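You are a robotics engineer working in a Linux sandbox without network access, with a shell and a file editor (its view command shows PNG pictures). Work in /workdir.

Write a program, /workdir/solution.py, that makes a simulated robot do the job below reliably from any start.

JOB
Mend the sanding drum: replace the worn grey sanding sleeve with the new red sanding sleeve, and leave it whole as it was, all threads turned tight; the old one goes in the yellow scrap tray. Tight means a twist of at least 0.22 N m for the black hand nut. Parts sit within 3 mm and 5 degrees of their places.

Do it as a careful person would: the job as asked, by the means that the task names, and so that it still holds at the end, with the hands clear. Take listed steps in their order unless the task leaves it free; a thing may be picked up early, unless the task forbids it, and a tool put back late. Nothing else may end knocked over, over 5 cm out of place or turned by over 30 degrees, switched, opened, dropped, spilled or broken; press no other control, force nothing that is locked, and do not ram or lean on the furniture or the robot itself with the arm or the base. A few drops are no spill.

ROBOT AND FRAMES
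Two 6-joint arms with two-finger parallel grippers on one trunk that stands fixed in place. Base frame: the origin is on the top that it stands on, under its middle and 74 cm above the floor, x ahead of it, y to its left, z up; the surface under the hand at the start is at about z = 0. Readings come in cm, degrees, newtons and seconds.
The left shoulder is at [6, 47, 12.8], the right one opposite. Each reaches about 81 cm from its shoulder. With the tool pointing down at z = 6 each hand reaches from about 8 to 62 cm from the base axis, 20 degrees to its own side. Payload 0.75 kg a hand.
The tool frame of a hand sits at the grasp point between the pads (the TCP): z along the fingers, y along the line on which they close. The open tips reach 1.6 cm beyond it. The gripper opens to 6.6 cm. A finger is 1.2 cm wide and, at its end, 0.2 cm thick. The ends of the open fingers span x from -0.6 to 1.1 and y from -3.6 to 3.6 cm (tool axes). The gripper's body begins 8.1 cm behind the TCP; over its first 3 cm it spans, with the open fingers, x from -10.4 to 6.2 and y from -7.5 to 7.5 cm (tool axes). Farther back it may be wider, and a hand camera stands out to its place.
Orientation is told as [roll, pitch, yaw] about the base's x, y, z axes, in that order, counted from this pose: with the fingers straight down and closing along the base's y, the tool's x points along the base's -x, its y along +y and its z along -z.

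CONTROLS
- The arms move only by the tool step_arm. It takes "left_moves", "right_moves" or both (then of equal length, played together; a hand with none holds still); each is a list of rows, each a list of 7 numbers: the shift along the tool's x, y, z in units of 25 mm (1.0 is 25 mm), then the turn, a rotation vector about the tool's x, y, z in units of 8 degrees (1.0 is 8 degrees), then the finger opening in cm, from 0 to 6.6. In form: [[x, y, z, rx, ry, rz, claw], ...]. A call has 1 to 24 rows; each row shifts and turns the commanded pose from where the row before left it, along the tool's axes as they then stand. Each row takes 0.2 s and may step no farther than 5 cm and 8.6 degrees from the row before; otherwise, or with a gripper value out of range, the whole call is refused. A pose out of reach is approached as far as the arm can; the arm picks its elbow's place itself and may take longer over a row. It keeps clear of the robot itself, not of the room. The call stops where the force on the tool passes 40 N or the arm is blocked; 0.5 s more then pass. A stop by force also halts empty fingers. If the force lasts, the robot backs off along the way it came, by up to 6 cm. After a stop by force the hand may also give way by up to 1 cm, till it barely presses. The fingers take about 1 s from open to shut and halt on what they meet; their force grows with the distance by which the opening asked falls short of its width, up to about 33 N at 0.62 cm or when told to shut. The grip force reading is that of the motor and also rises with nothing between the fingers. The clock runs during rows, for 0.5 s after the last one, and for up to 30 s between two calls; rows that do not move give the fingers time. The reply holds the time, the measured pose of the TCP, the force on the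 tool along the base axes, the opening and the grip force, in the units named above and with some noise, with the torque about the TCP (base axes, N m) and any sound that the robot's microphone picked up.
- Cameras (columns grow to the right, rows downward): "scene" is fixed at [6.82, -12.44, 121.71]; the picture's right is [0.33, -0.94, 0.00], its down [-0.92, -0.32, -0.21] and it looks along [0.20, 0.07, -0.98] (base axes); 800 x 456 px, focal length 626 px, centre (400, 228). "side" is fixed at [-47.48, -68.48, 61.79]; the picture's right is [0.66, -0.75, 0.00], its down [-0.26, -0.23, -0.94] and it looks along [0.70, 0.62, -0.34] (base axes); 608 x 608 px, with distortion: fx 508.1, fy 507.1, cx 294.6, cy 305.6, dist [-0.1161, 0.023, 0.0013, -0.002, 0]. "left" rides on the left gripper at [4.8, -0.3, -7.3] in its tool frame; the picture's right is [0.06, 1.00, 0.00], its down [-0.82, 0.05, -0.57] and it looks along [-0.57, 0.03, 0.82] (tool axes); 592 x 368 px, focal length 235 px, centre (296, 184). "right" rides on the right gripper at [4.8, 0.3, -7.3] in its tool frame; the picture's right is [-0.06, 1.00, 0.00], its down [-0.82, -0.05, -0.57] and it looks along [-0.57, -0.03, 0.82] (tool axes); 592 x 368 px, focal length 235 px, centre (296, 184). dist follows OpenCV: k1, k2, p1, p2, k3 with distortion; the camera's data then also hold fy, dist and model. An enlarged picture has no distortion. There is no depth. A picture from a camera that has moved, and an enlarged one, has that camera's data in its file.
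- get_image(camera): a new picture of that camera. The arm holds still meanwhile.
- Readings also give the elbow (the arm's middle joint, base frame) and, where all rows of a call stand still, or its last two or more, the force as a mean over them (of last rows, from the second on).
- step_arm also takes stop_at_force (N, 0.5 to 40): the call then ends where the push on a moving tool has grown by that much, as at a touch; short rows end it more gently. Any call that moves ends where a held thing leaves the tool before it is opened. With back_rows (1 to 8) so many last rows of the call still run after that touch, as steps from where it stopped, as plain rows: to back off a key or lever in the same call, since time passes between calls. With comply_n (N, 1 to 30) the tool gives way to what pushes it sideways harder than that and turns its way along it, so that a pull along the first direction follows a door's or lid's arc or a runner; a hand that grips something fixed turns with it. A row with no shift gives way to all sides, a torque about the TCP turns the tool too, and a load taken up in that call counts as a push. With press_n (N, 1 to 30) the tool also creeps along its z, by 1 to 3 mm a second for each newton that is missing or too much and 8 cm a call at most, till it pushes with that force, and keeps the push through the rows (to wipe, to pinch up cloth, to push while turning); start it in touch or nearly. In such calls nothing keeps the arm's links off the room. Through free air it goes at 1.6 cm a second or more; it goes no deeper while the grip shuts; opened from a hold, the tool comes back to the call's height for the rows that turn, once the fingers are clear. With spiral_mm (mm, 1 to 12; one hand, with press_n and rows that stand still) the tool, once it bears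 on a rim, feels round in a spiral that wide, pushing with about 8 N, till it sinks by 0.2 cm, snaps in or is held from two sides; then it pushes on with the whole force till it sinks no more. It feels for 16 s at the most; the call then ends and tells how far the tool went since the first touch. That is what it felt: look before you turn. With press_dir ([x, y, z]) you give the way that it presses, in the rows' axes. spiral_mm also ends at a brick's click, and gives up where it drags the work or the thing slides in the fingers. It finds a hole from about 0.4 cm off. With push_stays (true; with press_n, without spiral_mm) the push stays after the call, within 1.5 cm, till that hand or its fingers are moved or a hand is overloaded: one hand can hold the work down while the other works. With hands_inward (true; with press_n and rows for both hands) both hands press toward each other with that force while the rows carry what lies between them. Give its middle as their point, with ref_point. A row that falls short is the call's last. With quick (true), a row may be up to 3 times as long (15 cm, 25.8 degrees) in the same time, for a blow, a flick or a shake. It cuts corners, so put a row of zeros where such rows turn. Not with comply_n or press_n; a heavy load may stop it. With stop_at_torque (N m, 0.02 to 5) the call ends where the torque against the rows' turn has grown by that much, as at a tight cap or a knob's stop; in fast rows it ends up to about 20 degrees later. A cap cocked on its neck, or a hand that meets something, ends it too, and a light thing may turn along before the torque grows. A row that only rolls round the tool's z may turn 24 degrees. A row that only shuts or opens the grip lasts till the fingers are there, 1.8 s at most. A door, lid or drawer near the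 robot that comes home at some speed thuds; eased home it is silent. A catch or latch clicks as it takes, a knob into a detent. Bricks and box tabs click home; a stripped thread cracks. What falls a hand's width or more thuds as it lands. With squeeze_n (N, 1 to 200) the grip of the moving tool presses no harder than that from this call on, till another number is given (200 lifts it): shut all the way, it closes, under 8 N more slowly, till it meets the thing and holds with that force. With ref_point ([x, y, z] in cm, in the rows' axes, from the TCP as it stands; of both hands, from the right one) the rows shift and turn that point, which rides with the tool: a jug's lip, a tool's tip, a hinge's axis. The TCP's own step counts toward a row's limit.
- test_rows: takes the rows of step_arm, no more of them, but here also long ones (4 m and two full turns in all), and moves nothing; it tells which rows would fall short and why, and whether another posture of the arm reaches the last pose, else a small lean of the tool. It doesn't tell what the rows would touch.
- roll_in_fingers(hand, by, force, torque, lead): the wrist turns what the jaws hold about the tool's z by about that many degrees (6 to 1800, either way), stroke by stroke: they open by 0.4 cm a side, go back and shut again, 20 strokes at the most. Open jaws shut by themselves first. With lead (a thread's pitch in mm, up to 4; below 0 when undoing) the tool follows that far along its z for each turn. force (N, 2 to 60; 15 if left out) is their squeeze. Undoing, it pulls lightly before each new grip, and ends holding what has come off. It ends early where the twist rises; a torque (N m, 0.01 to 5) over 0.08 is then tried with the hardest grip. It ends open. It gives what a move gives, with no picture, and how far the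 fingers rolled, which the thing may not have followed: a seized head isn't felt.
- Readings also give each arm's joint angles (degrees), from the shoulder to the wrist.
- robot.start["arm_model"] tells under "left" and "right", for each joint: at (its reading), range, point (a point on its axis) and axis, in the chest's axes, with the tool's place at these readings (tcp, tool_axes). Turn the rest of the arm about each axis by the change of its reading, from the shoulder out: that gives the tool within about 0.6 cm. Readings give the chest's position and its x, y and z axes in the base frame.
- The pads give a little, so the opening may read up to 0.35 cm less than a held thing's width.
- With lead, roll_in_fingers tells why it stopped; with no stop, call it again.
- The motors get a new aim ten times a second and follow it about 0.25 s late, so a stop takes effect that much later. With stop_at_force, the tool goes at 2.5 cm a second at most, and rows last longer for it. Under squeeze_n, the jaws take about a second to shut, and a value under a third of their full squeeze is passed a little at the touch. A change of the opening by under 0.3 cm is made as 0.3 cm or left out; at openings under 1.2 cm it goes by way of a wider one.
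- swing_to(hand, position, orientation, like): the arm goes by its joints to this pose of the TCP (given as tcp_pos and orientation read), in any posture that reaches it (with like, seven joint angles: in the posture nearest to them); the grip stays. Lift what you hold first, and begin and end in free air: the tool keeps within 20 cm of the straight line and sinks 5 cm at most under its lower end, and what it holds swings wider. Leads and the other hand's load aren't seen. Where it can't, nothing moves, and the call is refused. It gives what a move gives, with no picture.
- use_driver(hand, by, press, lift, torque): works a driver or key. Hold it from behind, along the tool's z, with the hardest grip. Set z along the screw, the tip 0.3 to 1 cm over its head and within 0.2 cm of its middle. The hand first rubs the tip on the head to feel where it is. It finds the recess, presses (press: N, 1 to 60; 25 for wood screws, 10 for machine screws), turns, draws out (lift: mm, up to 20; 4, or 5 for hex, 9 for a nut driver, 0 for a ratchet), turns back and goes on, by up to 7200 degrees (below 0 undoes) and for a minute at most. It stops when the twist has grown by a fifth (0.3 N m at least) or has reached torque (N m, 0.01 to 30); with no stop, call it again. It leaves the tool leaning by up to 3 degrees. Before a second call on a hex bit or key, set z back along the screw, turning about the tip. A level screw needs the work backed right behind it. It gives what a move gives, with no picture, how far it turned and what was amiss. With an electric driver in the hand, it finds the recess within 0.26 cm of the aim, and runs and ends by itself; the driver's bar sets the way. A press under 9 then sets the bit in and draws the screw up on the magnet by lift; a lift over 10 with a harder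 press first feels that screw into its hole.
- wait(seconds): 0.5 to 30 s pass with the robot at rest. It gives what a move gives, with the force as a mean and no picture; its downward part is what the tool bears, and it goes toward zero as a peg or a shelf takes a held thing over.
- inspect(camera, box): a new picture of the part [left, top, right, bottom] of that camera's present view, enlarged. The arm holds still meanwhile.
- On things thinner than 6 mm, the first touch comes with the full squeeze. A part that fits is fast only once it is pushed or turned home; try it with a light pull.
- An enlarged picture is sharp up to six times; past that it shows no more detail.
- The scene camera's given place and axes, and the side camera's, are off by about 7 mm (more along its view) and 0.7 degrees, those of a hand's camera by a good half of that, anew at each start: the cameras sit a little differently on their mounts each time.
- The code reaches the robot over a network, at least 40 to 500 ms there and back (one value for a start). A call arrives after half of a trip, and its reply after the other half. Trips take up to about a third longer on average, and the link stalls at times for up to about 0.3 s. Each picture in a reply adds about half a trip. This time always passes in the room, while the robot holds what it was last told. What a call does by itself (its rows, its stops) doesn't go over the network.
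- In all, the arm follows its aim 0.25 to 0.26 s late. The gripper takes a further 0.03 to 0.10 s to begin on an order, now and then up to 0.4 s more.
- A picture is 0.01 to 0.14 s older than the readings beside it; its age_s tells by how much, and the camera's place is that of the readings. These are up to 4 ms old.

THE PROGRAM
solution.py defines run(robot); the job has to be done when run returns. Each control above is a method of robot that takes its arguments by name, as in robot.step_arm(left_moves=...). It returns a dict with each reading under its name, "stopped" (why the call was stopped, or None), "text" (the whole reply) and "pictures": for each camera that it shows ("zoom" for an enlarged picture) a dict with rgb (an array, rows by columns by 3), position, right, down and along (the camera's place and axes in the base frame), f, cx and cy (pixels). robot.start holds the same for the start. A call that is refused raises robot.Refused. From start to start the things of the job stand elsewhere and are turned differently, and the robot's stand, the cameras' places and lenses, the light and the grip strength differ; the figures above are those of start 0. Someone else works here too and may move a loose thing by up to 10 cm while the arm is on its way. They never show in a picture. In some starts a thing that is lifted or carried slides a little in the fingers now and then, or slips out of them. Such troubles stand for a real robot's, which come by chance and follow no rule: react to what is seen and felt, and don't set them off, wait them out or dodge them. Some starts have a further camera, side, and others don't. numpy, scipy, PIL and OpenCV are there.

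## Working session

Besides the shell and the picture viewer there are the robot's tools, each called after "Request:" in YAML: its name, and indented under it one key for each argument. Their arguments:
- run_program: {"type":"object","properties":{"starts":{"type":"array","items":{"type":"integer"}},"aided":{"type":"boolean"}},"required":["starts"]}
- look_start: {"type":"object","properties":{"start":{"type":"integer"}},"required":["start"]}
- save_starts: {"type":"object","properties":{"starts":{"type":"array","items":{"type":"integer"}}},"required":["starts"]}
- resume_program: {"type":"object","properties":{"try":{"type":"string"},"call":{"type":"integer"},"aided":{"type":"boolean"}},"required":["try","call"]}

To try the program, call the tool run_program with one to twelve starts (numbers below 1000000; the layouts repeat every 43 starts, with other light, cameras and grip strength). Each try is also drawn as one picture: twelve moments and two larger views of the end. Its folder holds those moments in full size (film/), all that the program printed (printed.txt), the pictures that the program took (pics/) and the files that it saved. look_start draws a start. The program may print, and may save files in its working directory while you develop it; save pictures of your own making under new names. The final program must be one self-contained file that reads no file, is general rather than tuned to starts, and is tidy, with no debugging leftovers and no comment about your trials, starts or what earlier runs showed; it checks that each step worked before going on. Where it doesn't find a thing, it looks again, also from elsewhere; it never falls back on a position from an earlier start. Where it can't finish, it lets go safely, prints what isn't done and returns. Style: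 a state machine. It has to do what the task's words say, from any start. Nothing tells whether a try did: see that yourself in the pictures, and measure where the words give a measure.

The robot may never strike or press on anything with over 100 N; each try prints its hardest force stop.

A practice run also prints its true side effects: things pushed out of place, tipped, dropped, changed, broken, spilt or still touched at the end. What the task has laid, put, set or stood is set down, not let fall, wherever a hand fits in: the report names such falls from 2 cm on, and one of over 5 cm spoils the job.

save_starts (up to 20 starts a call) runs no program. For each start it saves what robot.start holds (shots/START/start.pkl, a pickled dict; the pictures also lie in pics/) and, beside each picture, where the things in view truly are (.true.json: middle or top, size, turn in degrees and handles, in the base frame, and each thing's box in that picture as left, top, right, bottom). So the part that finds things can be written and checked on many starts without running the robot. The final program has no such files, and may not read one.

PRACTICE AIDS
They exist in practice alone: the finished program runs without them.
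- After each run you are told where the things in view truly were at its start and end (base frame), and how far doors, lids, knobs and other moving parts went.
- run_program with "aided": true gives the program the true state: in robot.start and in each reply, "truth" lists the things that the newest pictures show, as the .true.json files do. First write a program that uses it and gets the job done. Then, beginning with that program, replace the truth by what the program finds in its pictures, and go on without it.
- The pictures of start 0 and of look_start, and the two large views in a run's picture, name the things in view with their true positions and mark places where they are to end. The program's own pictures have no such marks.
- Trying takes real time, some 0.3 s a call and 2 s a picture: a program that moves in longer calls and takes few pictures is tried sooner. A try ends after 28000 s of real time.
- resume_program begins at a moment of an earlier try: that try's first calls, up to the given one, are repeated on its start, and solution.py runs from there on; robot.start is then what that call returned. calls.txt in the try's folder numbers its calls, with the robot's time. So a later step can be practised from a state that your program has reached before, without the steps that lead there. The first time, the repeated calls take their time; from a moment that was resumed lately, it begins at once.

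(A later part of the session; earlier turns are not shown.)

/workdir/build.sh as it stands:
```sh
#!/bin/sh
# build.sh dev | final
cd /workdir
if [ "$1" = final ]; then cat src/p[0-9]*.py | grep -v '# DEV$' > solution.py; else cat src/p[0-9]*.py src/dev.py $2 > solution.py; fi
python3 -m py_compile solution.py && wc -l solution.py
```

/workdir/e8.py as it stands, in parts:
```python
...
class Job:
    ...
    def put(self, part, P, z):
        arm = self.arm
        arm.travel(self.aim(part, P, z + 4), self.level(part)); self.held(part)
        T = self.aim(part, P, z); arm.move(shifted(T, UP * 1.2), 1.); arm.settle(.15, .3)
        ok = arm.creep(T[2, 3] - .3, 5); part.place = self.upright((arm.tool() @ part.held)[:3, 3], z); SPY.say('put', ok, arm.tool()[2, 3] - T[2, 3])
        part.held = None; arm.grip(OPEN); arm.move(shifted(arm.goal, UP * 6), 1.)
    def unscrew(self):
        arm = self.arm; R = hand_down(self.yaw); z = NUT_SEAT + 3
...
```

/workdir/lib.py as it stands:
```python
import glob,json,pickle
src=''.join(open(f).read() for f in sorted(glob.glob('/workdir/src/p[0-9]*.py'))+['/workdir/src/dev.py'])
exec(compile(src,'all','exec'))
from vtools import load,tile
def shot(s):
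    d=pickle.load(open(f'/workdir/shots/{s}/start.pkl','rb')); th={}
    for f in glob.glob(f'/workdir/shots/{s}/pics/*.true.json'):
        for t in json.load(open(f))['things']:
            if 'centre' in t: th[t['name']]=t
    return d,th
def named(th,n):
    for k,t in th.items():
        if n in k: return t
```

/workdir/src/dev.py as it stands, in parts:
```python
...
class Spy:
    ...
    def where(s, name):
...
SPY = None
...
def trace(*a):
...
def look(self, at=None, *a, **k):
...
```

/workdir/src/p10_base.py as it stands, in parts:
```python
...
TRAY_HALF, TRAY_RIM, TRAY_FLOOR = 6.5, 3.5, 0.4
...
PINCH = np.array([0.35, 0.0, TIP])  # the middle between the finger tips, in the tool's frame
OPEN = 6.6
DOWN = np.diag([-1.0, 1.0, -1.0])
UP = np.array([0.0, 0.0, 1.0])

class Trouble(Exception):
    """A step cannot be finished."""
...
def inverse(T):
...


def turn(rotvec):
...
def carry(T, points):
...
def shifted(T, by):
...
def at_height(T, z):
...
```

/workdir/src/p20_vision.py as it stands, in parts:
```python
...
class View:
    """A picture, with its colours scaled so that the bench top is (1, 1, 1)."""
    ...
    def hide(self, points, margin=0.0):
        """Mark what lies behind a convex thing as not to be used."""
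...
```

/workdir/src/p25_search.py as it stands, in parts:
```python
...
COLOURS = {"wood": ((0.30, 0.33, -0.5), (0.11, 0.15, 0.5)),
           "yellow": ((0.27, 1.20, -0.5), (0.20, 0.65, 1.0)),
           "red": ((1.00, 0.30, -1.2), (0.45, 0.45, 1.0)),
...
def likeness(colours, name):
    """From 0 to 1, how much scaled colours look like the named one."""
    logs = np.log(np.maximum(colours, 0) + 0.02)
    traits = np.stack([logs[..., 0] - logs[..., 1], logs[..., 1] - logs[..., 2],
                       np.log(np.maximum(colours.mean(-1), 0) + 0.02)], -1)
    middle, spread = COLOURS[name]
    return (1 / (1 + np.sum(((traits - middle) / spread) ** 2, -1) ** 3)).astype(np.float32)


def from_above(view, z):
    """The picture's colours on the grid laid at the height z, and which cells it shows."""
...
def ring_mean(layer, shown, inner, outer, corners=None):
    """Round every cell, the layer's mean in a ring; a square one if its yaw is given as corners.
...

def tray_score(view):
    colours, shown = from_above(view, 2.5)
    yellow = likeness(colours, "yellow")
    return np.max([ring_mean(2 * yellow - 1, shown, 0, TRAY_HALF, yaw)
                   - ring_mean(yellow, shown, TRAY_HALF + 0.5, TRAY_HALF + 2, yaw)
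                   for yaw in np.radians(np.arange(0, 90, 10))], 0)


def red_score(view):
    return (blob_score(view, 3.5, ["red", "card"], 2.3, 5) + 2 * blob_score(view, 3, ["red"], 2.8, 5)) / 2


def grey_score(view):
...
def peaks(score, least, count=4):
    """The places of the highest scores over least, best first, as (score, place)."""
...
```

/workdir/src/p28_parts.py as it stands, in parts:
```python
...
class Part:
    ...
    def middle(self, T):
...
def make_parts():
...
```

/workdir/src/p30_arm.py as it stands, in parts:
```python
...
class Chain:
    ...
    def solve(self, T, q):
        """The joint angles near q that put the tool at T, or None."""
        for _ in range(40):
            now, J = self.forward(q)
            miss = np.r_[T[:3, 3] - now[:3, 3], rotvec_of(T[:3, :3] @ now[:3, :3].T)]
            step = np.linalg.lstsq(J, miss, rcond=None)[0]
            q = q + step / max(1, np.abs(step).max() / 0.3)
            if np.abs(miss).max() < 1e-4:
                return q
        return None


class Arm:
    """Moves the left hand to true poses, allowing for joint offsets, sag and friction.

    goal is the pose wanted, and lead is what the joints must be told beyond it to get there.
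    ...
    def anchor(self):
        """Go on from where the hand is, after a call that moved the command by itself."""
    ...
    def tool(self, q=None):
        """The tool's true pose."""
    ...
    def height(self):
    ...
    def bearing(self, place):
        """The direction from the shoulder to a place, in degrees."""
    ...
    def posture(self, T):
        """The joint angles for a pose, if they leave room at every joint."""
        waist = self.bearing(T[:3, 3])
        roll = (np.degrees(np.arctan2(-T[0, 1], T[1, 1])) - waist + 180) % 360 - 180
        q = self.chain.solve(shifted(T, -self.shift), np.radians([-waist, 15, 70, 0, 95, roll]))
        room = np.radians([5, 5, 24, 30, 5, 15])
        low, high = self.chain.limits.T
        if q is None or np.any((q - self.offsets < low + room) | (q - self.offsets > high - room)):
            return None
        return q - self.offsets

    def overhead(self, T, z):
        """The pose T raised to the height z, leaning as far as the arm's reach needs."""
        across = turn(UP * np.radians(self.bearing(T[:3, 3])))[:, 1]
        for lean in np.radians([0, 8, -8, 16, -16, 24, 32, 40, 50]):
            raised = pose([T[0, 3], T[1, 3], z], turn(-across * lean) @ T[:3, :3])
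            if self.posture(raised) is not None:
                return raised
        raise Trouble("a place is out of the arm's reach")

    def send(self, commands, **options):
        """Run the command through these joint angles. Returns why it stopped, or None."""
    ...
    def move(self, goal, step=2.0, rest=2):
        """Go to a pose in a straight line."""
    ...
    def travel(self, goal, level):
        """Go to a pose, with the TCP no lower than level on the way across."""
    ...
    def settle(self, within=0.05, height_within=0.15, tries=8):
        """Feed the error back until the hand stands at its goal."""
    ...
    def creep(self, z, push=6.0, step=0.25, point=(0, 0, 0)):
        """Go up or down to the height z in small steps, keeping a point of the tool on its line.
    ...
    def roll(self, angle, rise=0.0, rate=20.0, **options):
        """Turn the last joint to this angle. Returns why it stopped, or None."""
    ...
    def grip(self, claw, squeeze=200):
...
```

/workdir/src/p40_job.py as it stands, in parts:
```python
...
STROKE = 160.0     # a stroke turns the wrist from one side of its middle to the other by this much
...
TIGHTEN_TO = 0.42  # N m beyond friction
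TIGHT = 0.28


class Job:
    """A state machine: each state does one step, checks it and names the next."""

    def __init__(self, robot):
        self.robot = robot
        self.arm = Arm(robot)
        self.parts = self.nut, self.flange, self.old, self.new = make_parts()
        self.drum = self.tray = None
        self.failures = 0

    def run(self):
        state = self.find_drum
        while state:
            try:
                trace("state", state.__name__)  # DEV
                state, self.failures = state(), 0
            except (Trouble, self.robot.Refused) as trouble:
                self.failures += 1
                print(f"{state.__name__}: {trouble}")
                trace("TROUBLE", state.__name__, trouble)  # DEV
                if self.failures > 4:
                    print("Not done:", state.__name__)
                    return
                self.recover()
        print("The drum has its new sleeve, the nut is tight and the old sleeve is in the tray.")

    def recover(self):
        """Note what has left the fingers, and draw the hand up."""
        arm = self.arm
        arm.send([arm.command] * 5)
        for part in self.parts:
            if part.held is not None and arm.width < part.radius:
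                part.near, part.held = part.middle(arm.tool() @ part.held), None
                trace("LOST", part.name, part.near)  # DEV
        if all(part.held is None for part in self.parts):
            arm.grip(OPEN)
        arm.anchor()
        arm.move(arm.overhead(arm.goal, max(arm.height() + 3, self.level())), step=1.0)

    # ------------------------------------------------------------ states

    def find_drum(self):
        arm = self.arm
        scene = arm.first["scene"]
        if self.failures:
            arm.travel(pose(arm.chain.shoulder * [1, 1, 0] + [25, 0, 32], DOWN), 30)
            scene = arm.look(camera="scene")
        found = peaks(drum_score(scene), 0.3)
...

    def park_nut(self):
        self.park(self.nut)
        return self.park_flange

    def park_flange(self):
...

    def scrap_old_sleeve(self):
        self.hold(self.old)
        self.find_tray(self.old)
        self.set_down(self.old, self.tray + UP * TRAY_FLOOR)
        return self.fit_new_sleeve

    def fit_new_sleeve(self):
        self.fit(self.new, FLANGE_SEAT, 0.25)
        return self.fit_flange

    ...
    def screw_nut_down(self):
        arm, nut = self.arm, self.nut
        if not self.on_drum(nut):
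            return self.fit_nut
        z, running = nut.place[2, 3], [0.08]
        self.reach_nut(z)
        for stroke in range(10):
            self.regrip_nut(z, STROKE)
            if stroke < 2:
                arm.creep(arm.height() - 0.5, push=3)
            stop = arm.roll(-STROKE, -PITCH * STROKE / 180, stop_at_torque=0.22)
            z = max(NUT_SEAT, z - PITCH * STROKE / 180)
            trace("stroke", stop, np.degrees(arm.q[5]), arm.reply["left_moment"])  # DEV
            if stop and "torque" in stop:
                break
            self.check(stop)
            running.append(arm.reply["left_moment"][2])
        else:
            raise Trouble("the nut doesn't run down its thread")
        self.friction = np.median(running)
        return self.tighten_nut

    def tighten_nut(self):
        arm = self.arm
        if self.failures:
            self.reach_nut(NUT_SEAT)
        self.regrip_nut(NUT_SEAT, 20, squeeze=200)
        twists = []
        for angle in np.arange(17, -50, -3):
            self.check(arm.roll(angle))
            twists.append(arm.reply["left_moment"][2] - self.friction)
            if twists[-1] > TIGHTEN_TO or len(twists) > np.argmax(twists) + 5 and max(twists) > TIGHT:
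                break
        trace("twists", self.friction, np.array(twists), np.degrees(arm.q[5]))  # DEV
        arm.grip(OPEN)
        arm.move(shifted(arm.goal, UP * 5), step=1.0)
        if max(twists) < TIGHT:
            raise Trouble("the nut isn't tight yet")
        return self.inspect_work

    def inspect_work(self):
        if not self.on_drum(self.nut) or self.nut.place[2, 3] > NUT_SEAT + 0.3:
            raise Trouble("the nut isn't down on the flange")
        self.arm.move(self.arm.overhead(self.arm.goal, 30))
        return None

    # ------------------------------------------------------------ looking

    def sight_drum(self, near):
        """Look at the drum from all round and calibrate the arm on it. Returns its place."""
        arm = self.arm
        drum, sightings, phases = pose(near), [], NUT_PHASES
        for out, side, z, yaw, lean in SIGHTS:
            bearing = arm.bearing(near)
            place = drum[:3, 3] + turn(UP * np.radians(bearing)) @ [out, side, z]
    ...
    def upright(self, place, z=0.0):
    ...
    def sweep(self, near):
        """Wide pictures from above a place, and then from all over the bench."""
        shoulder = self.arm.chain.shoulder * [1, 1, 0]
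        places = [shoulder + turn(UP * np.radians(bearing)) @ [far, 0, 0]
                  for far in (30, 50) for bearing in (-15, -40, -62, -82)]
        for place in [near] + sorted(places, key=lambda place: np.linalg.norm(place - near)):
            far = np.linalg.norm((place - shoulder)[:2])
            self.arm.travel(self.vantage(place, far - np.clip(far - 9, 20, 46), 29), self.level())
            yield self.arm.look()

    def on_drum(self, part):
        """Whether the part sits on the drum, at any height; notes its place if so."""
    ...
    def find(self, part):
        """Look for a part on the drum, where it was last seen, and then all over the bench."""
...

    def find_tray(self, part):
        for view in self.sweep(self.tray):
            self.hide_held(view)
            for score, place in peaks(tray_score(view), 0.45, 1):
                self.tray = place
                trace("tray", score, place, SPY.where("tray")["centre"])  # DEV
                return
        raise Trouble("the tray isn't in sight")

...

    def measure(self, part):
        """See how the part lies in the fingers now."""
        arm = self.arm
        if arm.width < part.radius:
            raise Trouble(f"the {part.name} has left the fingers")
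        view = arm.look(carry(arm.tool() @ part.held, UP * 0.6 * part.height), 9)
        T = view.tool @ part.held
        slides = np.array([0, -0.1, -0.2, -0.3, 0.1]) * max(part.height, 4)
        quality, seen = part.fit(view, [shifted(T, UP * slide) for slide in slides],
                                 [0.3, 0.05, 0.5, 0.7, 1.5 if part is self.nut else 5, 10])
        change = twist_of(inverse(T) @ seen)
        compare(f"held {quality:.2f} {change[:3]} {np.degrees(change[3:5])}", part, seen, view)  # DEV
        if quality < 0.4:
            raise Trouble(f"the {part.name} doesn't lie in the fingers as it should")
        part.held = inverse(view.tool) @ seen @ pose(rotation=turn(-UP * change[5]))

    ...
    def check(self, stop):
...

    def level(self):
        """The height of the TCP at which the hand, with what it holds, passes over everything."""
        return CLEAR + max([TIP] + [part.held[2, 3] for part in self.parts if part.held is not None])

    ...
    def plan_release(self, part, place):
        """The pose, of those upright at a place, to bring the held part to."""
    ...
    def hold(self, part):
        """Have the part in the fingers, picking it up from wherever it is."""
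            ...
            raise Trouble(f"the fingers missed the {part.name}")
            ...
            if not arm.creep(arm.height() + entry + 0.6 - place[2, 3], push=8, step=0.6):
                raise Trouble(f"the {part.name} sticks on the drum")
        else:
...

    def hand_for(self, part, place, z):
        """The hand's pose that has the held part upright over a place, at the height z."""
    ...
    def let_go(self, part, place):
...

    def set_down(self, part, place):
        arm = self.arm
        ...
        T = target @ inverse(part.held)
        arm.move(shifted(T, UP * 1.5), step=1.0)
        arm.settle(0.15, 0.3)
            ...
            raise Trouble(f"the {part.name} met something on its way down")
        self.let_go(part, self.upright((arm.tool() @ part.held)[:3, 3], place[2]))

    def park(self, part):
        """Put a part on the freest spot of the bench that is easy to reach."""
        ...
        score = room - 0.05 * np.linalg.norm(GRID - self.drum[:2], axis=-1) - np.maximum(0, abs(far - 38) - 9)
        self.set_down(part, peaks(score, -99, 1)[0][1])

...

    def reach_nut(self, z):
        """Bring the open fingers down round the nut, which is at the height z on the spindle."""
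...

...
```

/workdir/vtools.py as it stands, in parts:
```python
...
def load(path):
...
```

View /workdir/viz/a.png

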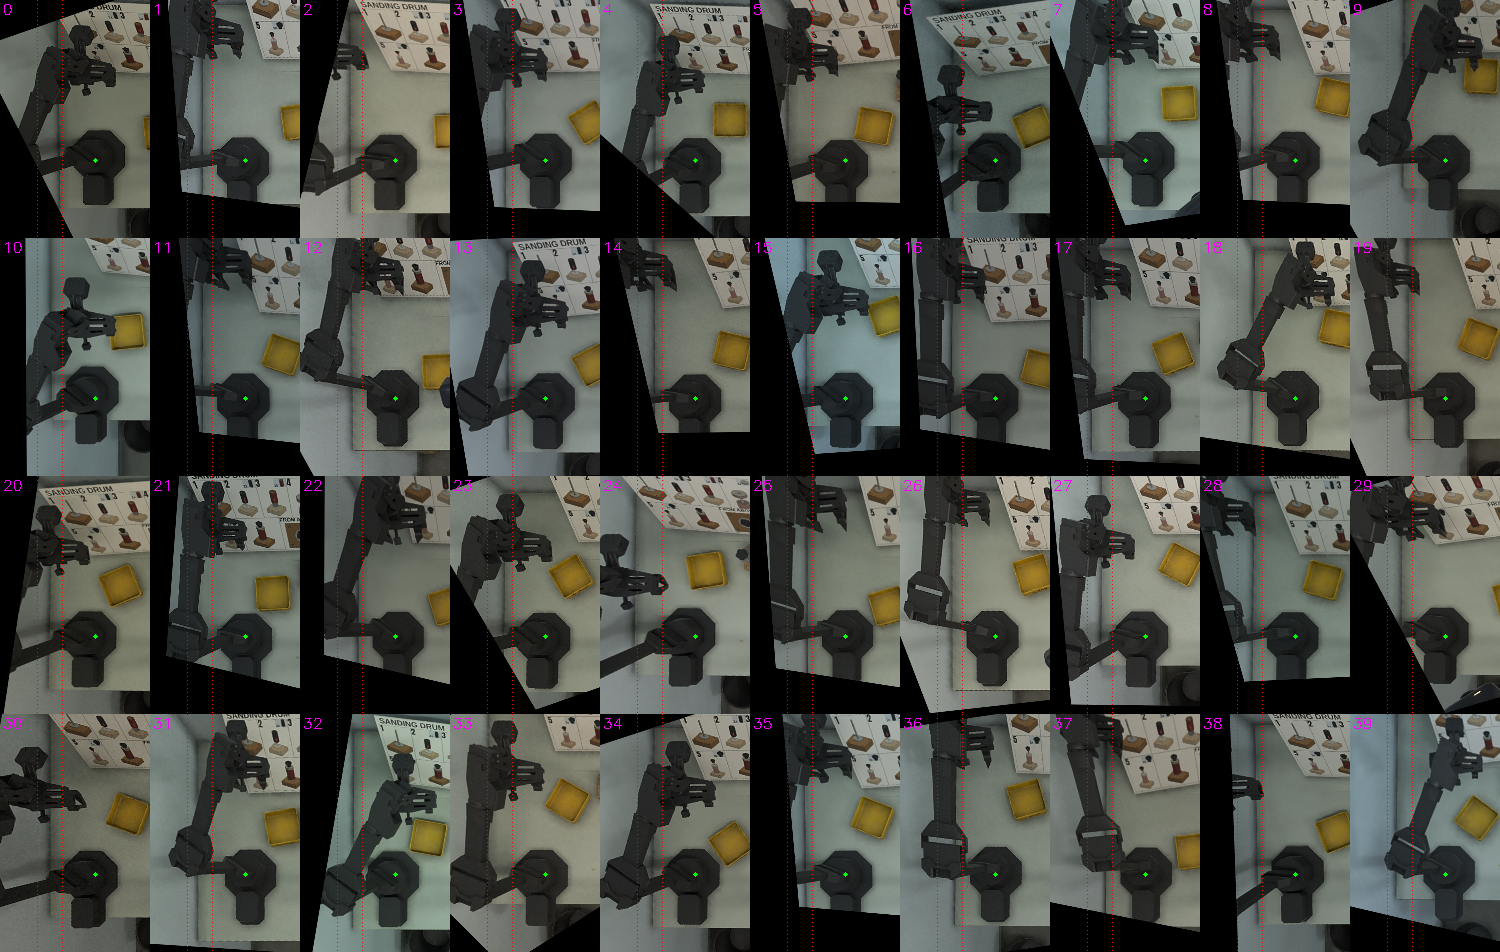

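```bash
cd /workdir && cat >> lib.py <<'E'
def stream(p):
    f=open(p,'rb')
    while True:
        try: yield pickle.load(f)
        except EOFError: return
def review(v):
    c=v['camera']; im=cv2.imdecode(v['jpg'],1)
    w=View(dict(rgb=im,f=v['f'],cx=v['centre'][0]+0.5,cy=v['centre'][1]+0.5,right=c[:3,0],down=c[:3,1],along=c[:3,2],position=c[:3,3]))
    w.hidden=cv2.imdecode(v['hidden'],0); w.tool=v['tool']; return w
E
cat > v3.py <<'E'
from lib import *
def tray_score2(view, z=TRAY_RIM-0.5):
    colours, shown = from_above(view, z)
    yellow = likeness(colours, "yellow") * shown
    other = np.maximum(0, shown - yellow - likeness(colours, "black"))
    everywhere = np.ones_like(shown)
    return np.max([ring_mean(yellow - other, everywhere, 0, TRAY_HALF, yaw)
                   - ring_mean(yellow, everywhere, TRAY_HALF + 0.3, TRAY_HALF + 2, yaw)
                   for yaw in np.radians(np.arange(0, 90, 10))], 0)
for s in (0,1,2,3,5,6,7,8,9,10,12,34):
    held=None; out=[]; off=0
    for v in stream(f'runs/013_start{s}/views.pkl'):
        if v['tag'].startswith('held') and v['part']=='worn sleeve': held=inverse(v['tool'])@v['T']
        if v['tag'].startswith('held') and v['part']=='new sleeve': break
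        if v['tag'].startswith('on drum') and v['part']=='nut': off=v['T'][:2,3]-named(v['truth'],'nut')['centre'][:2]
        if v['tag']=='wide' and held is not None and len(out)<9:
            w=review(v); rims = np.r_[rim(2.4, 0, ANY), rim(2.4, 7.5, ANY)]
            w.hide(carry(w.tool @ held, rims[:, 0]), 0.01)
            p=peaks(tray_score2(w),0.0,1); t=named(v['truth'],'tray')['centre']
            out.append(f"{p[0][0]:.2f}:{np.linalg.norm(p[0][1][:2]-off-t[:2]):.1f}" if p else '-')
    print(s,out)
for s in range(40):
    d,th=shot(s); p=peaks(tray_score2(View(d['pictures']['scene'])),0.0,2); t=named(th,'tray')['centre']
    print(f"{p[0][0]:.2f}:{np.linalg.norm(p[0][1][:2]-t[:2]):.1f}",end=' ')
E
python3 v3.py
```

```text
0 ['0.03:0.5', '0.00:58.4', '0.03:0.4', '0.00:44.5', '0.00:0.7', '0.00:49.8', '0.00:41.6', '0.00:36.2', '0.00:44.0']
1 ['0.02:0.1', '0.08:0.1', '0.07:0.1', '0.42:0.3', '0.00:46.9', '0.00:37.8', '0.00:30.8', '0.00:47.4', '0.00:49.1']
2 ['0.07:0.5', '0.07:0.3', '0.24:0.2', '0.00:49.7', '0.00:0.5', '0.00:43.9', '0.00:43.2', '0.00:34.4', '0.00:49.3']
3 ['0.18:0.1', '0.30:0.1', '0.03:0.1', '0.56:0.1', '0.16:0.1']
5 ['0.28:0.2', '0.27:0.2', '0.55:0.1', '0.00:23.7']
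6 ['0.20:0.2', '0.07:0.1', '0.43:0.2', '0.00:26.9']
7 ['0.18:0.1', '0.26:0.2', '0.00:27.8']
8 ['0.04:0.2', '0.09:0.0', '0.44:0.0', '0.14:0.2']
9 ['0.01:0.3', '0.03:0.7', '0.18:0.4', '0.22:2.2', '0.20:2.2']
10 ['0.07:0.4', '0.23:0.2', '0.31:0.2', '0.00:25.6']
12 ['0.08:0.1', '0.06:0.1', '0.29:0.5', '0.00:50.0', '0.00:47.2', '0.00:29.3', '0.00:50.7', '0.00:29.6', '0.00:53.8']
34 ['0.08:0.8', '0.24:0.4', '0.00:55.7', '0.34:0.2', '0.00:45.3']
0.69:2.5 0.76:1.4 0.79:1.5 0.80:0.4 0.80:1.2 0.81:2.3 0.78:1.0 0.80:1.9 0.80:1.0 0.72:0.8 0.72:2.8 0.82:0.6 0.56:1.0 0.81:1.6 0.77:1.0 0.83:0.9 0.79:1.3 0.79:0.1 0.75:0.3 0.80:1.9 0.74:1.0 0.77:1.4 0.74:1.4 0.73:1.2 0.79:1.7 0.75:0.8 0.77:1.3 0.80:0.7 0.76:1.4 0.77:0.7 0.74:1.0 0.80:2.5 0.80:1.0 0.80:1.0 0.72:0.4 0.85:0.9 0.73:0.7 0.75:0.4 0.79:1.6 0.85:2.2 
```

```bash
cd /workdir && cat > v4.py <<'E'
from lib import *
ims=[]
for s in (0,1,2,8,9,12):
    vs=[v for v in stream(f'runs/013_start{s}/views.pkl') if v['tag']=='wide']
    w=review(vs[0]); y=likeness(w.image,'yellow'); b=likeness(w.image,'black')
    ims.append(np.hstack([w.rgb[:200],(np.dstack([y,y,b])*255).astype(np.uint8)[:200]]))
    logs=np.log(w.image+0.02); m=(logs[...,1]-logs[...,2]>0.6)&(np.arange(368)[:,None]<130)&(abs(np.arange(592)-296)<90)
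    tr=np.stack([logs[...,0]-logs[...,1],logs[...,1]-logs[...,2],np.log(w.image.mean(-1)+0.02)],-1)[m]
    print(s,m.sum(),np.percentile(tr,[5,50,95],axis=0).T.round(2).tolist(), np.median(w.rgb/(w.image+1e-6),(0,1)))
cv2.imwrite('viz/a.png',np.vstack(ims)[...,::-1])
E
python3 v4.py
```

```text
0 1859 [[0.19, 0.24, 0.33], [0.62, 0.85, 2.4], [-1.38, -0.54, -0.15]] [122.32 121.88 104.32]
1 1093 [[0.2, 0.24, 0.32], [0.62, 0.76, 1.92], [-1.28, -0.5, -0.11]] [128.48 138.72 126.32]
2 1723 [[0.2, 0.24, 0.31], [0.63, 0.76, 1.6], [-1.28, -0.46, -0.21]] [142.04 142.48 123.48]
8 1334 [[0.2, 0.24, 0.29], [0.65, 0.83, 1.5], [-1.38, -0.39, -0.1]] [121.22 125.36 119.12]
9 651 [[0.2, 0.25, 0.3], [0.64, 0.86, 1.8], [-1.49, -0.47, -0.17]] [ 93.04 107.88 104.6 ]
12 5764 [[0.21, 0.23, 0.32], [0.61, 0.69, 1.71], [-1.34, -0.2, -0.04]] [122.8  125.08 112.12]
```

View /workdir/viz/a.png

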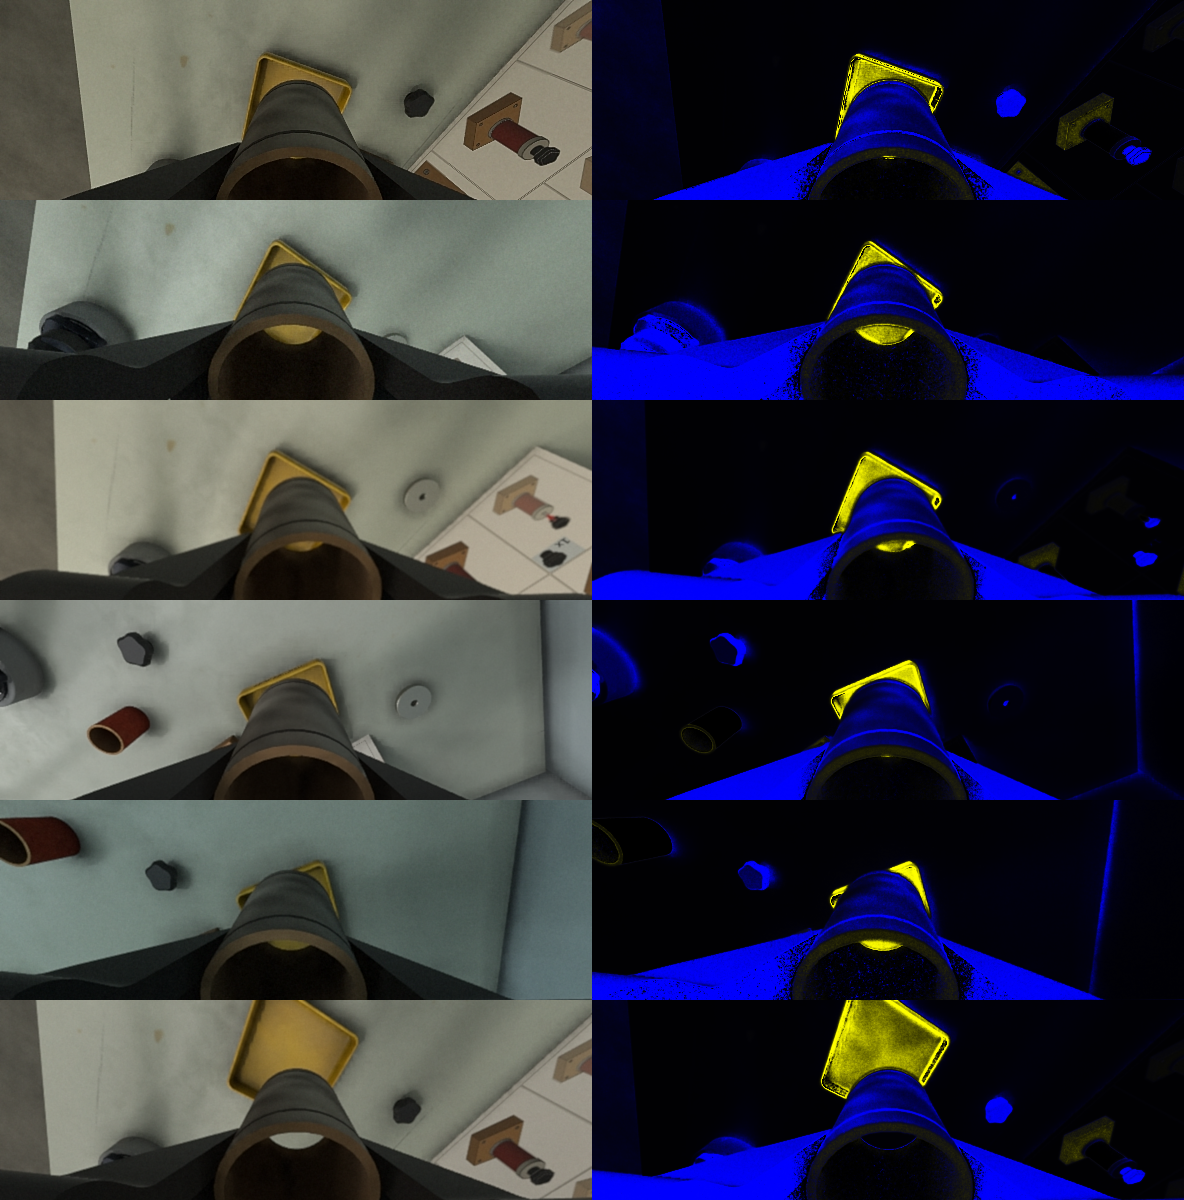

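```bash
cd /workdir && cp -r src src_v1 && python3 - <<'E'
import re
def sub(f,a,b,n=1):
    s=open(f).read(); assert s.count(a)>=1,(f,a); open(f,'w').write(s.replace(a,b) if n==0 else s.replace(a,b,n))
f='src/p25_search.py'
sub(f,'"yellow": ((0.27, 1.20, -0.5), (0.20, 0.65, 1.0)),','"yellow": ((0.25, 1.00, -0.6), (0.16, 0.58, 1.4)),')
sub(f,'logs[..., 1] - logs[..., 2],\n','np.minimum(logs[..., 1] - logs[..., 2], 1.2),\n')
s=open(f).read()
a=s.index('def tray_score'); b=s.index('def red_score')
s=s[:a]+'''def tray_score(view):
    """The share of the tray's square that shows yellow, less what speaks against it."""
    colours, shown = from_above(view, TRAY_RIM - 0.5)
    yellow = likeness(colours, "yellow") * shown
    other = np.maximum(0, shown - yellow - likeness(colours, "black"))
    everywhere = np.ones_like(shown)
    return np.max([ring_mean(yellow - other, everywhere, 0, TRAY_HALF, yaw)
                   - ring_mean(yellow, everywhere, TRAY_HALF + 0.3, TRAY_HALF + 2, yaw)
                   for yaw in np.radians(np.arange(0, 90, 10))], 0)


'''+s[b:]
open(f,'w').write(s)
f='src/p30_arm.py'
sub(f,'''            return None
        return q - self.offsets

    def overhead''','''            return None
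        if UPPER_ARM * np.sin(q[1]) * np.sin(np.radians(waist)) > FOOT:
            return None
        return q - self.offsets

    def overhead''')
sub(f,'''"""The joint angles for a pose, if they leave room at every joint."""''','''"""The joint angles for a pose, if they leave room at every joint and keep the elbow from
        sticking out to the left beyond the arm's foot."""''')
sub(f,'[0, 8, -8, 16, -16, 24, 32, 40, 50]','[0, 8, -8, 16, -16, 24, -24, 32, -32, 40, 50]')
sub('src/p10_base.py','OPEN = 6.6\n','OPEN = 6.6\nUPPER_ARM, FOOT = 30.0, 10.0\n')
E
sed -i 's/tray_score2(w)/tray_score(w)/; s/tray_score2(View/tray_score(View/' v3.py && python3 v3.py
```

```text
0 ['0.11:0.4', '0.26:0.4', '0.25:0.4', '0.30:0.2', '0.00:0.8', '0.00:42.0', '0.15:0.4', '0.00:36.2', '0.00:44.1']
1 ['0.04:0.1', '0.22:0.1', '0.29:0.1', '0.84:0.3', '0.48:0.3', '0.00:2.3', '0.00:30.7', '0.00:29.2', '0.00:50.4']
2 ['0.12:0.4', '0.17:0.2', '0.50:0.2', '0.43:0.2', '0.01:0.5', '0.23:0.3', '0.00:46.8', '0.00:34.4', '0.00:48.8']
3 ['0.43:0.1', '0.54:0.1', '0.50:0.1', '0.86:0.1', '0.26:0.1']
5 ['0.54:0.2', '0.54:0.2', '0.75:0.2', '0.00:23.4']
6 ['0.52:0.2', '0.48:0.1', '0.73:0.2', '0.00:29.2']
7 ['0.30:0.2', '0.39:0.2', '0.00:25.8']
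8 ['0.07:0.2', '0.12:0.2', '0.72:0.0', '0.28:0.2']
9 ['0.02:0.3', '0.06:0.7', '0.19:0.4', '0.31:0.4', '0.30:0.4']
10 ['0.11:0.4', '0.34:0.2', '0.53:0.2', '0.00:29.8']
12 ['0.41:0.1', '0.41:0.1', '0.64:0.3', '0.32:0.1', '0.09:0.4', '0.00:52.7', '0.00:45.5', '0.00:29.8', '0.00:55.6']
34 ['0.41:0.4', '0.53:0.5', '0.32:0.3', '0.59:0.3', '0.00:24.5']
0.88:2.5 0.94:1.4 0.91:1.5 0.94:0.4 0.91:1.2 0.94:2.3 0.91:0.7 0.92:1.9 0.93:1.0 0.83:0.8 0.79:2.8 0.95:0.6 0.72:1.0 0.94:1.6 0.93:1.0 0.94:0.9 0.93:1.1 0.94:0.1 0.93:0.3 0.93:1.9 0.92:1.2 0.94:1.4 0.91:1.4 0.94:1.2 0.85:2.1 0.90:0.6 0.89:1.0 0.91:0.7 0.91:1.3 0.92:1.0 0.83:1.0 0.94:2.4 0.93:1.0 0.93:1.0 0.89:0.4 0.93:0.9 0.86:0.6 0.91:0.4 0.94:1.6 0.91:2.0 
```

```bash
cd /workdir && python3 - <<'E'
def sub(f,a,b):
    s=open(f).read(); assert s.count(a)==1,(f,a,s.count(a)); open(f,'w').write(s.replace(a,b))
def between(f,a,b,new):
    s=open(f).read(); i=s.index(a); j=s.index(b,i); open(f,'w').write(s[:i]+new+s[j:])
f='src/p40_job.py'
between(f,'    def __init__(self, robot):','    # ------------------------------------------------------------ states','''    def __init__(self, robot):
        self.troubles = (Trouble, robot.Refused)
        self.arm = Arm(robot)
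        self.parts = self.nut, self.flange, self.old, self.new = make_parts()
        self.drum = self.tray = self.room = None
        self.friction = 0.0
        self.failures = 0

    def run(self):
        state = self.find_drum
        for _ in range(40):
            try:
                if self.failures:
                    self.recover()
                trace("state", state.__name__)  # DEV
                state, self.failures = state(), 0
            except self.troubles as trouble:
                self.failures += 1
                print(f"{state.__name__}: {trouble}")
                trace("TROUBLE", state.__name__, trouble)  # DEV
            if state is None:
                print("The drum has its new sleeve, the nut is tight and the old sleeve is in the tray.")
                return
            if self.failures > 5:
                break
        self.give_up()
        print("Not done:", ", ".join(STEPS[STEPS.index(state.__name__):]).replace("_", " "))

    def recover(self):
        """Note what has left the fingers, and draw the hand up."""
        arm = self.arm
        arm.send([arm.command] * 5)
        for part in self.parts:
            if part.held is not None and arm.width < part.radius:
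                part.near, part.held = part.middle(arm.tool() @ part.held), None
                trace("LOST", part.name, part.near)  # DEV
        if self.in_hand() is None:
            arm.grip(OPEN)
        arm.anchor()
        arm.move(arm.overhead(arm.goal, max(arm.height(), self.level())), step=1.0)

    def give_up(self):
        """Set down what is still held, and leave the hand clear."""
        for _ in range(3):
            try:
                self.recover()
                if self.in_hand() is None:
                    return
                self.park(self.in_hand(), checked=False)
            except self.troubles as trouble:
                print(f"letting go: {trouble}")

''')
sub(f,'''TIGHT = 0.28
''','''TIGHT = 0.28
STEPS = ["find_drum", "unscrew_nut", "park_nut", "park_flange", "scrap_old_sleeve", "fit_new_sleeve",
         "fit_flange", "fit_nut", "screw_nut_down", "tighten_nut", "inspect_work"]
''')
sub(f,'''    def park_nut(self):
        self.park(self.nut)''','''    def park_nut(self):
        if self.nut.held is None and self.on_drum(self.nut):
            return self.unscrew_nut
        self.park(self.nut)''')
between(f,'    def scrap_old_sleeve(self):','    def fit_new_sleeve','''    def scrap_old_sleeve(self):
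        self.scrap(self.old)
        return self.fit_new_sleeve

''')
sub(f,'z, running = nut.place[2, 3], [0.08]','z, running = nut.place[2, 3], [0.08]')
sub(f,'stop = arm.roll(-STROKE, -PITCH * STROKE / 180, stop_at_torque=0.22)','stop = arm.roll(-STROKE, -PITCH * STROKE / 180, rate=15, stop_at_torque=0.22)')
between(f,'        twists = []\n','        trace("twists"','''        readings, twists = [0.0], []
        for angle in np.arange(17, -50, -3):
            self.check(arm.roll(angle))
            readings.append(arm.reply["left_moment"][2] - self.friction)
            twists.append(np.mean(readings[-2:]))
            if twists[-1] > TIGHTEN_TO or len(twists) > np.argmax(twists) + 5 and max(twists) > TIGHT:
                break
''')
between(f,'    def inspect_work(self):','    # ------------------------------------------------------------ looking','''    def inspect_work(self):
        if not self.on_drum(self.nut) or self.nut.place[2, 3] > NUT_SEAT + 0.3:
            raise Trouble("the nut isn't down on the flange")
        self.old.place = None
        self.scrap(self.old)
        self.arm.move(self.arm.overhead(self.arm.goal, 30))
        return None

''')
sub(f,'np.clip(far - 9, 20, 46)','np.clip(far - 7, 25, 46)')
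between(f,'    def find_tray(self, part):','    def measure','''    def find_tray(self):
        """Look for the tray, at first from beside it, where what is held doesn't hide it."""
        shoulder = self.arm.chain.shoulder * [1, 1, 0]
        aside = 12 / np.linalg.norm(self.tray - shoulder) * np.sign(-45 - self.arm.bearing(self.tray))
        for view in self.sweep(shoulder + turn(UP * aside) @ (self.tray - shoulder)):
            self.hide_held(view)
            for score, place in peaks(tray_score(view), 0.15, 1):
                self.tray = place
                trace("tray", score, place, SPY.where("tray")["centre"])  # DEV
                return
        raise Trouble("the tray isn't in sight")

    def hide_held(self, view):
        part = self.in_hand()
        if part is not None:
            rims = np.r_[rim(part.radius + 0.1, 0, ANY), rim(part.radius + 0.1, part.height, ANY)]
            view.hide(carry(view.tool @ part.held, rims[:, 0]), 0.01)
        return view

''')
sub(f,'''    def level(self):''','''    def in_hand(self):
        return next((part for part in self.parts if part.held is not None), None)

    def level(self):''')
sub(f,'''                raise Trouble(f"the {part.name} sticks on the drum")''','''                part.held = None
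                raise Trouble(f"the {part.name} sticks on the drum")''')
between(f,'    def set_down(self, part, place):','        arm.move(shifted(T, UP * 1.5), step=1.0)','''    def bring_over(self, part, place):
        """Carry a part to just above a place. Returns the part's pose there."""
        target = self.plan_release(part, place)
        self.arm.travel(at_height(target, 5.5) @ inverse(part.held), self.level())
        return target

    def set_down(self, part, target):
        arm = self.arm
        T = target @ inverse(part.held)
''')
sub(f,"self.upright((arm.tool() @ part.held)[:3, 3], place[2]))","self.upright((arm.tool() @ part.held)[:3, 3], target[2, 3]))")
sub(f,'def park(self, part):','def park(self, part, checked=True):')
between(f,'        self.set_down(part, peaks(score, -99, 1)[0][1])','    def reach_nut','''        target = self.bring_over(part, peaks(score, -99, 1)[0][1])
        if checked:
            self.measure(part)
        self.set_down(part, target)

    def scrap(self, part):
        """See to it that the part is in the tray."""
        for _ in range(3):
            if part.held is None and part.place is None:
                self.find(part)
            if part.held is None and part.place[2, 3] < 4:
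                self.find_tray()
                if np.linalg.norm((part.place[:3, 3] - self.tray)[:2]) < TRAY_HALF:
                    return
            self.hold(part)
            self.find_tray()
            target = self.bring_over(part, self.tray + UP * TRAY_FLOOR)
            self.measure(part)
            below = peaks(tray_score(self.hide_held(self.arm.look())), 0.03, 1)
            trace("below", below, self.tray)  # DEV
            if below and np.linalg.norm(below[0][1] - self.tray) < 3:
                self.set_down(part, target)
                part.place = None
        raise Trouble(f"the {part.name} isn't in the tray")

    def fit(self, part, entry, slack):
        """Lower a part onto the drum, and check that it sits within slack of its seat."""
        arm = self.arm

        def seated():
            return self.on_drum(part) and part.place[2, 3] < part.seat + slack
        if part.held is None and np.linalg.norm((part.near - self.drum)[:2]) < 3 and seated():
            return
        self.hold(part)
        aim = self.drum + 0.1 * min(self.failures, 1) * turn(UP * 2.4 * self.failures)[0]
        arm.travel(self.hand_for(part, aim, SPINDLE_TOP + 3), self.level())
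        self.measure(part)
        for z in sorted({SPINDLE_TOP + 1.2, entry + 1.2}, reverse=True):
            arm.move(self.hand_for(part, aim, z), step=0.7)
            arm.settle(0.1, 0.3)
        self.measure(part)
        arm.move(self.hand_for(part, aim, entry + 1.2))
        arm.settle(0.05, 0.3)
        seat = self.hand_for(part, aim, part.seat)[2, 3]
        if arm.creep(seat + entry - part.seat - 1.0, point=part.held[:3, 3]):
            arm.creep(seat - 0.3, step=0.5, point=part.held[:3, 3])
        self.measure(part)
        rest = (arm.tool() @ part.held)[2, 3]
        trace("fit", part.name, rest - part.seat)  # DEV
        if rest > entry - 0.5:
            raise Trouble(f"the {part.name} doesn't go on")
        self.let_go(part, self.upright(self.drum, rest))
        if not seated():
            raise Trouble(f"the {part.name} doesn't sit in its place")

''')
E
./build.sh dev; cat stats.py
```

```text
1357 solution.py
import sys,re,glob,collections,numpy as np
Q=collections.defaultdict(list)
for d in sorted(glob.glob(f'runs/{sys.argv[1]}_start*'),key=lambda d:int(d.split('start')[1])):
    ev=[]; errs=[]
    for l in open(d+'/trace.txt'):
        m=re.match(r'# (held|hover|on drum|find \S+) (\S+) (.*?)(nut|flange|worn sleeve|new sleeve) \[(.*?)\] (\S+) \| true (\[.*?\]|None) (\S+)( old)?',l)
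        if m:
            k,q,ex,part,est,tilt,true,tt,old=m.groups(); k=k.split()[0]; q=float(q)
            e=np.array(est.split(),float)-np.array(eval(true)) if true!='None' and not old else np.zeros(3)
            Q[k,part].append((q,d.split('start')[1],e,float(tilt)-float(tt) if tt!='None' and not old else 0))
            if k=='held':
                v=np.array(re.findall(r'-?\d+\.\d*',ex),float)
                if abs(v[2])>.25 or abs(v[4])>4: ev.append(f'slide {part} {v[2]} {v[4]:.0f}deg')
        elif re.match('# (TROUBLE|LOST)',l): ev.append(l[2:].strip()[:110])
        elif re.match(r'\d+ step_arm.*["\']\]$',l.strip()) and 'torque grew' not in l: ev.append('!'+l.split(' ')[0]+' '+l[l.rindex(' [')+2:][:150].strip())
    print(d.split('start')[1],'; '.join(ev))
for k,v in sorted(Q.items()):
    q=np.array([a[0] for a in v]); g=[a for a in v if a[0]>.42]; e=np.abs([a[2] for a in g]); i=int(np.argmax(e.max(1)))
    print(k,len(v),'q low',[(a[0],a[1]) for a in sorted(v,key=lambda a:a[0])[:5]],'med',np.median(q).round(2),'maxerr',e.max(0).round(2),g[i][1],'tilt',max(abs(a[3]) for a in g))
```

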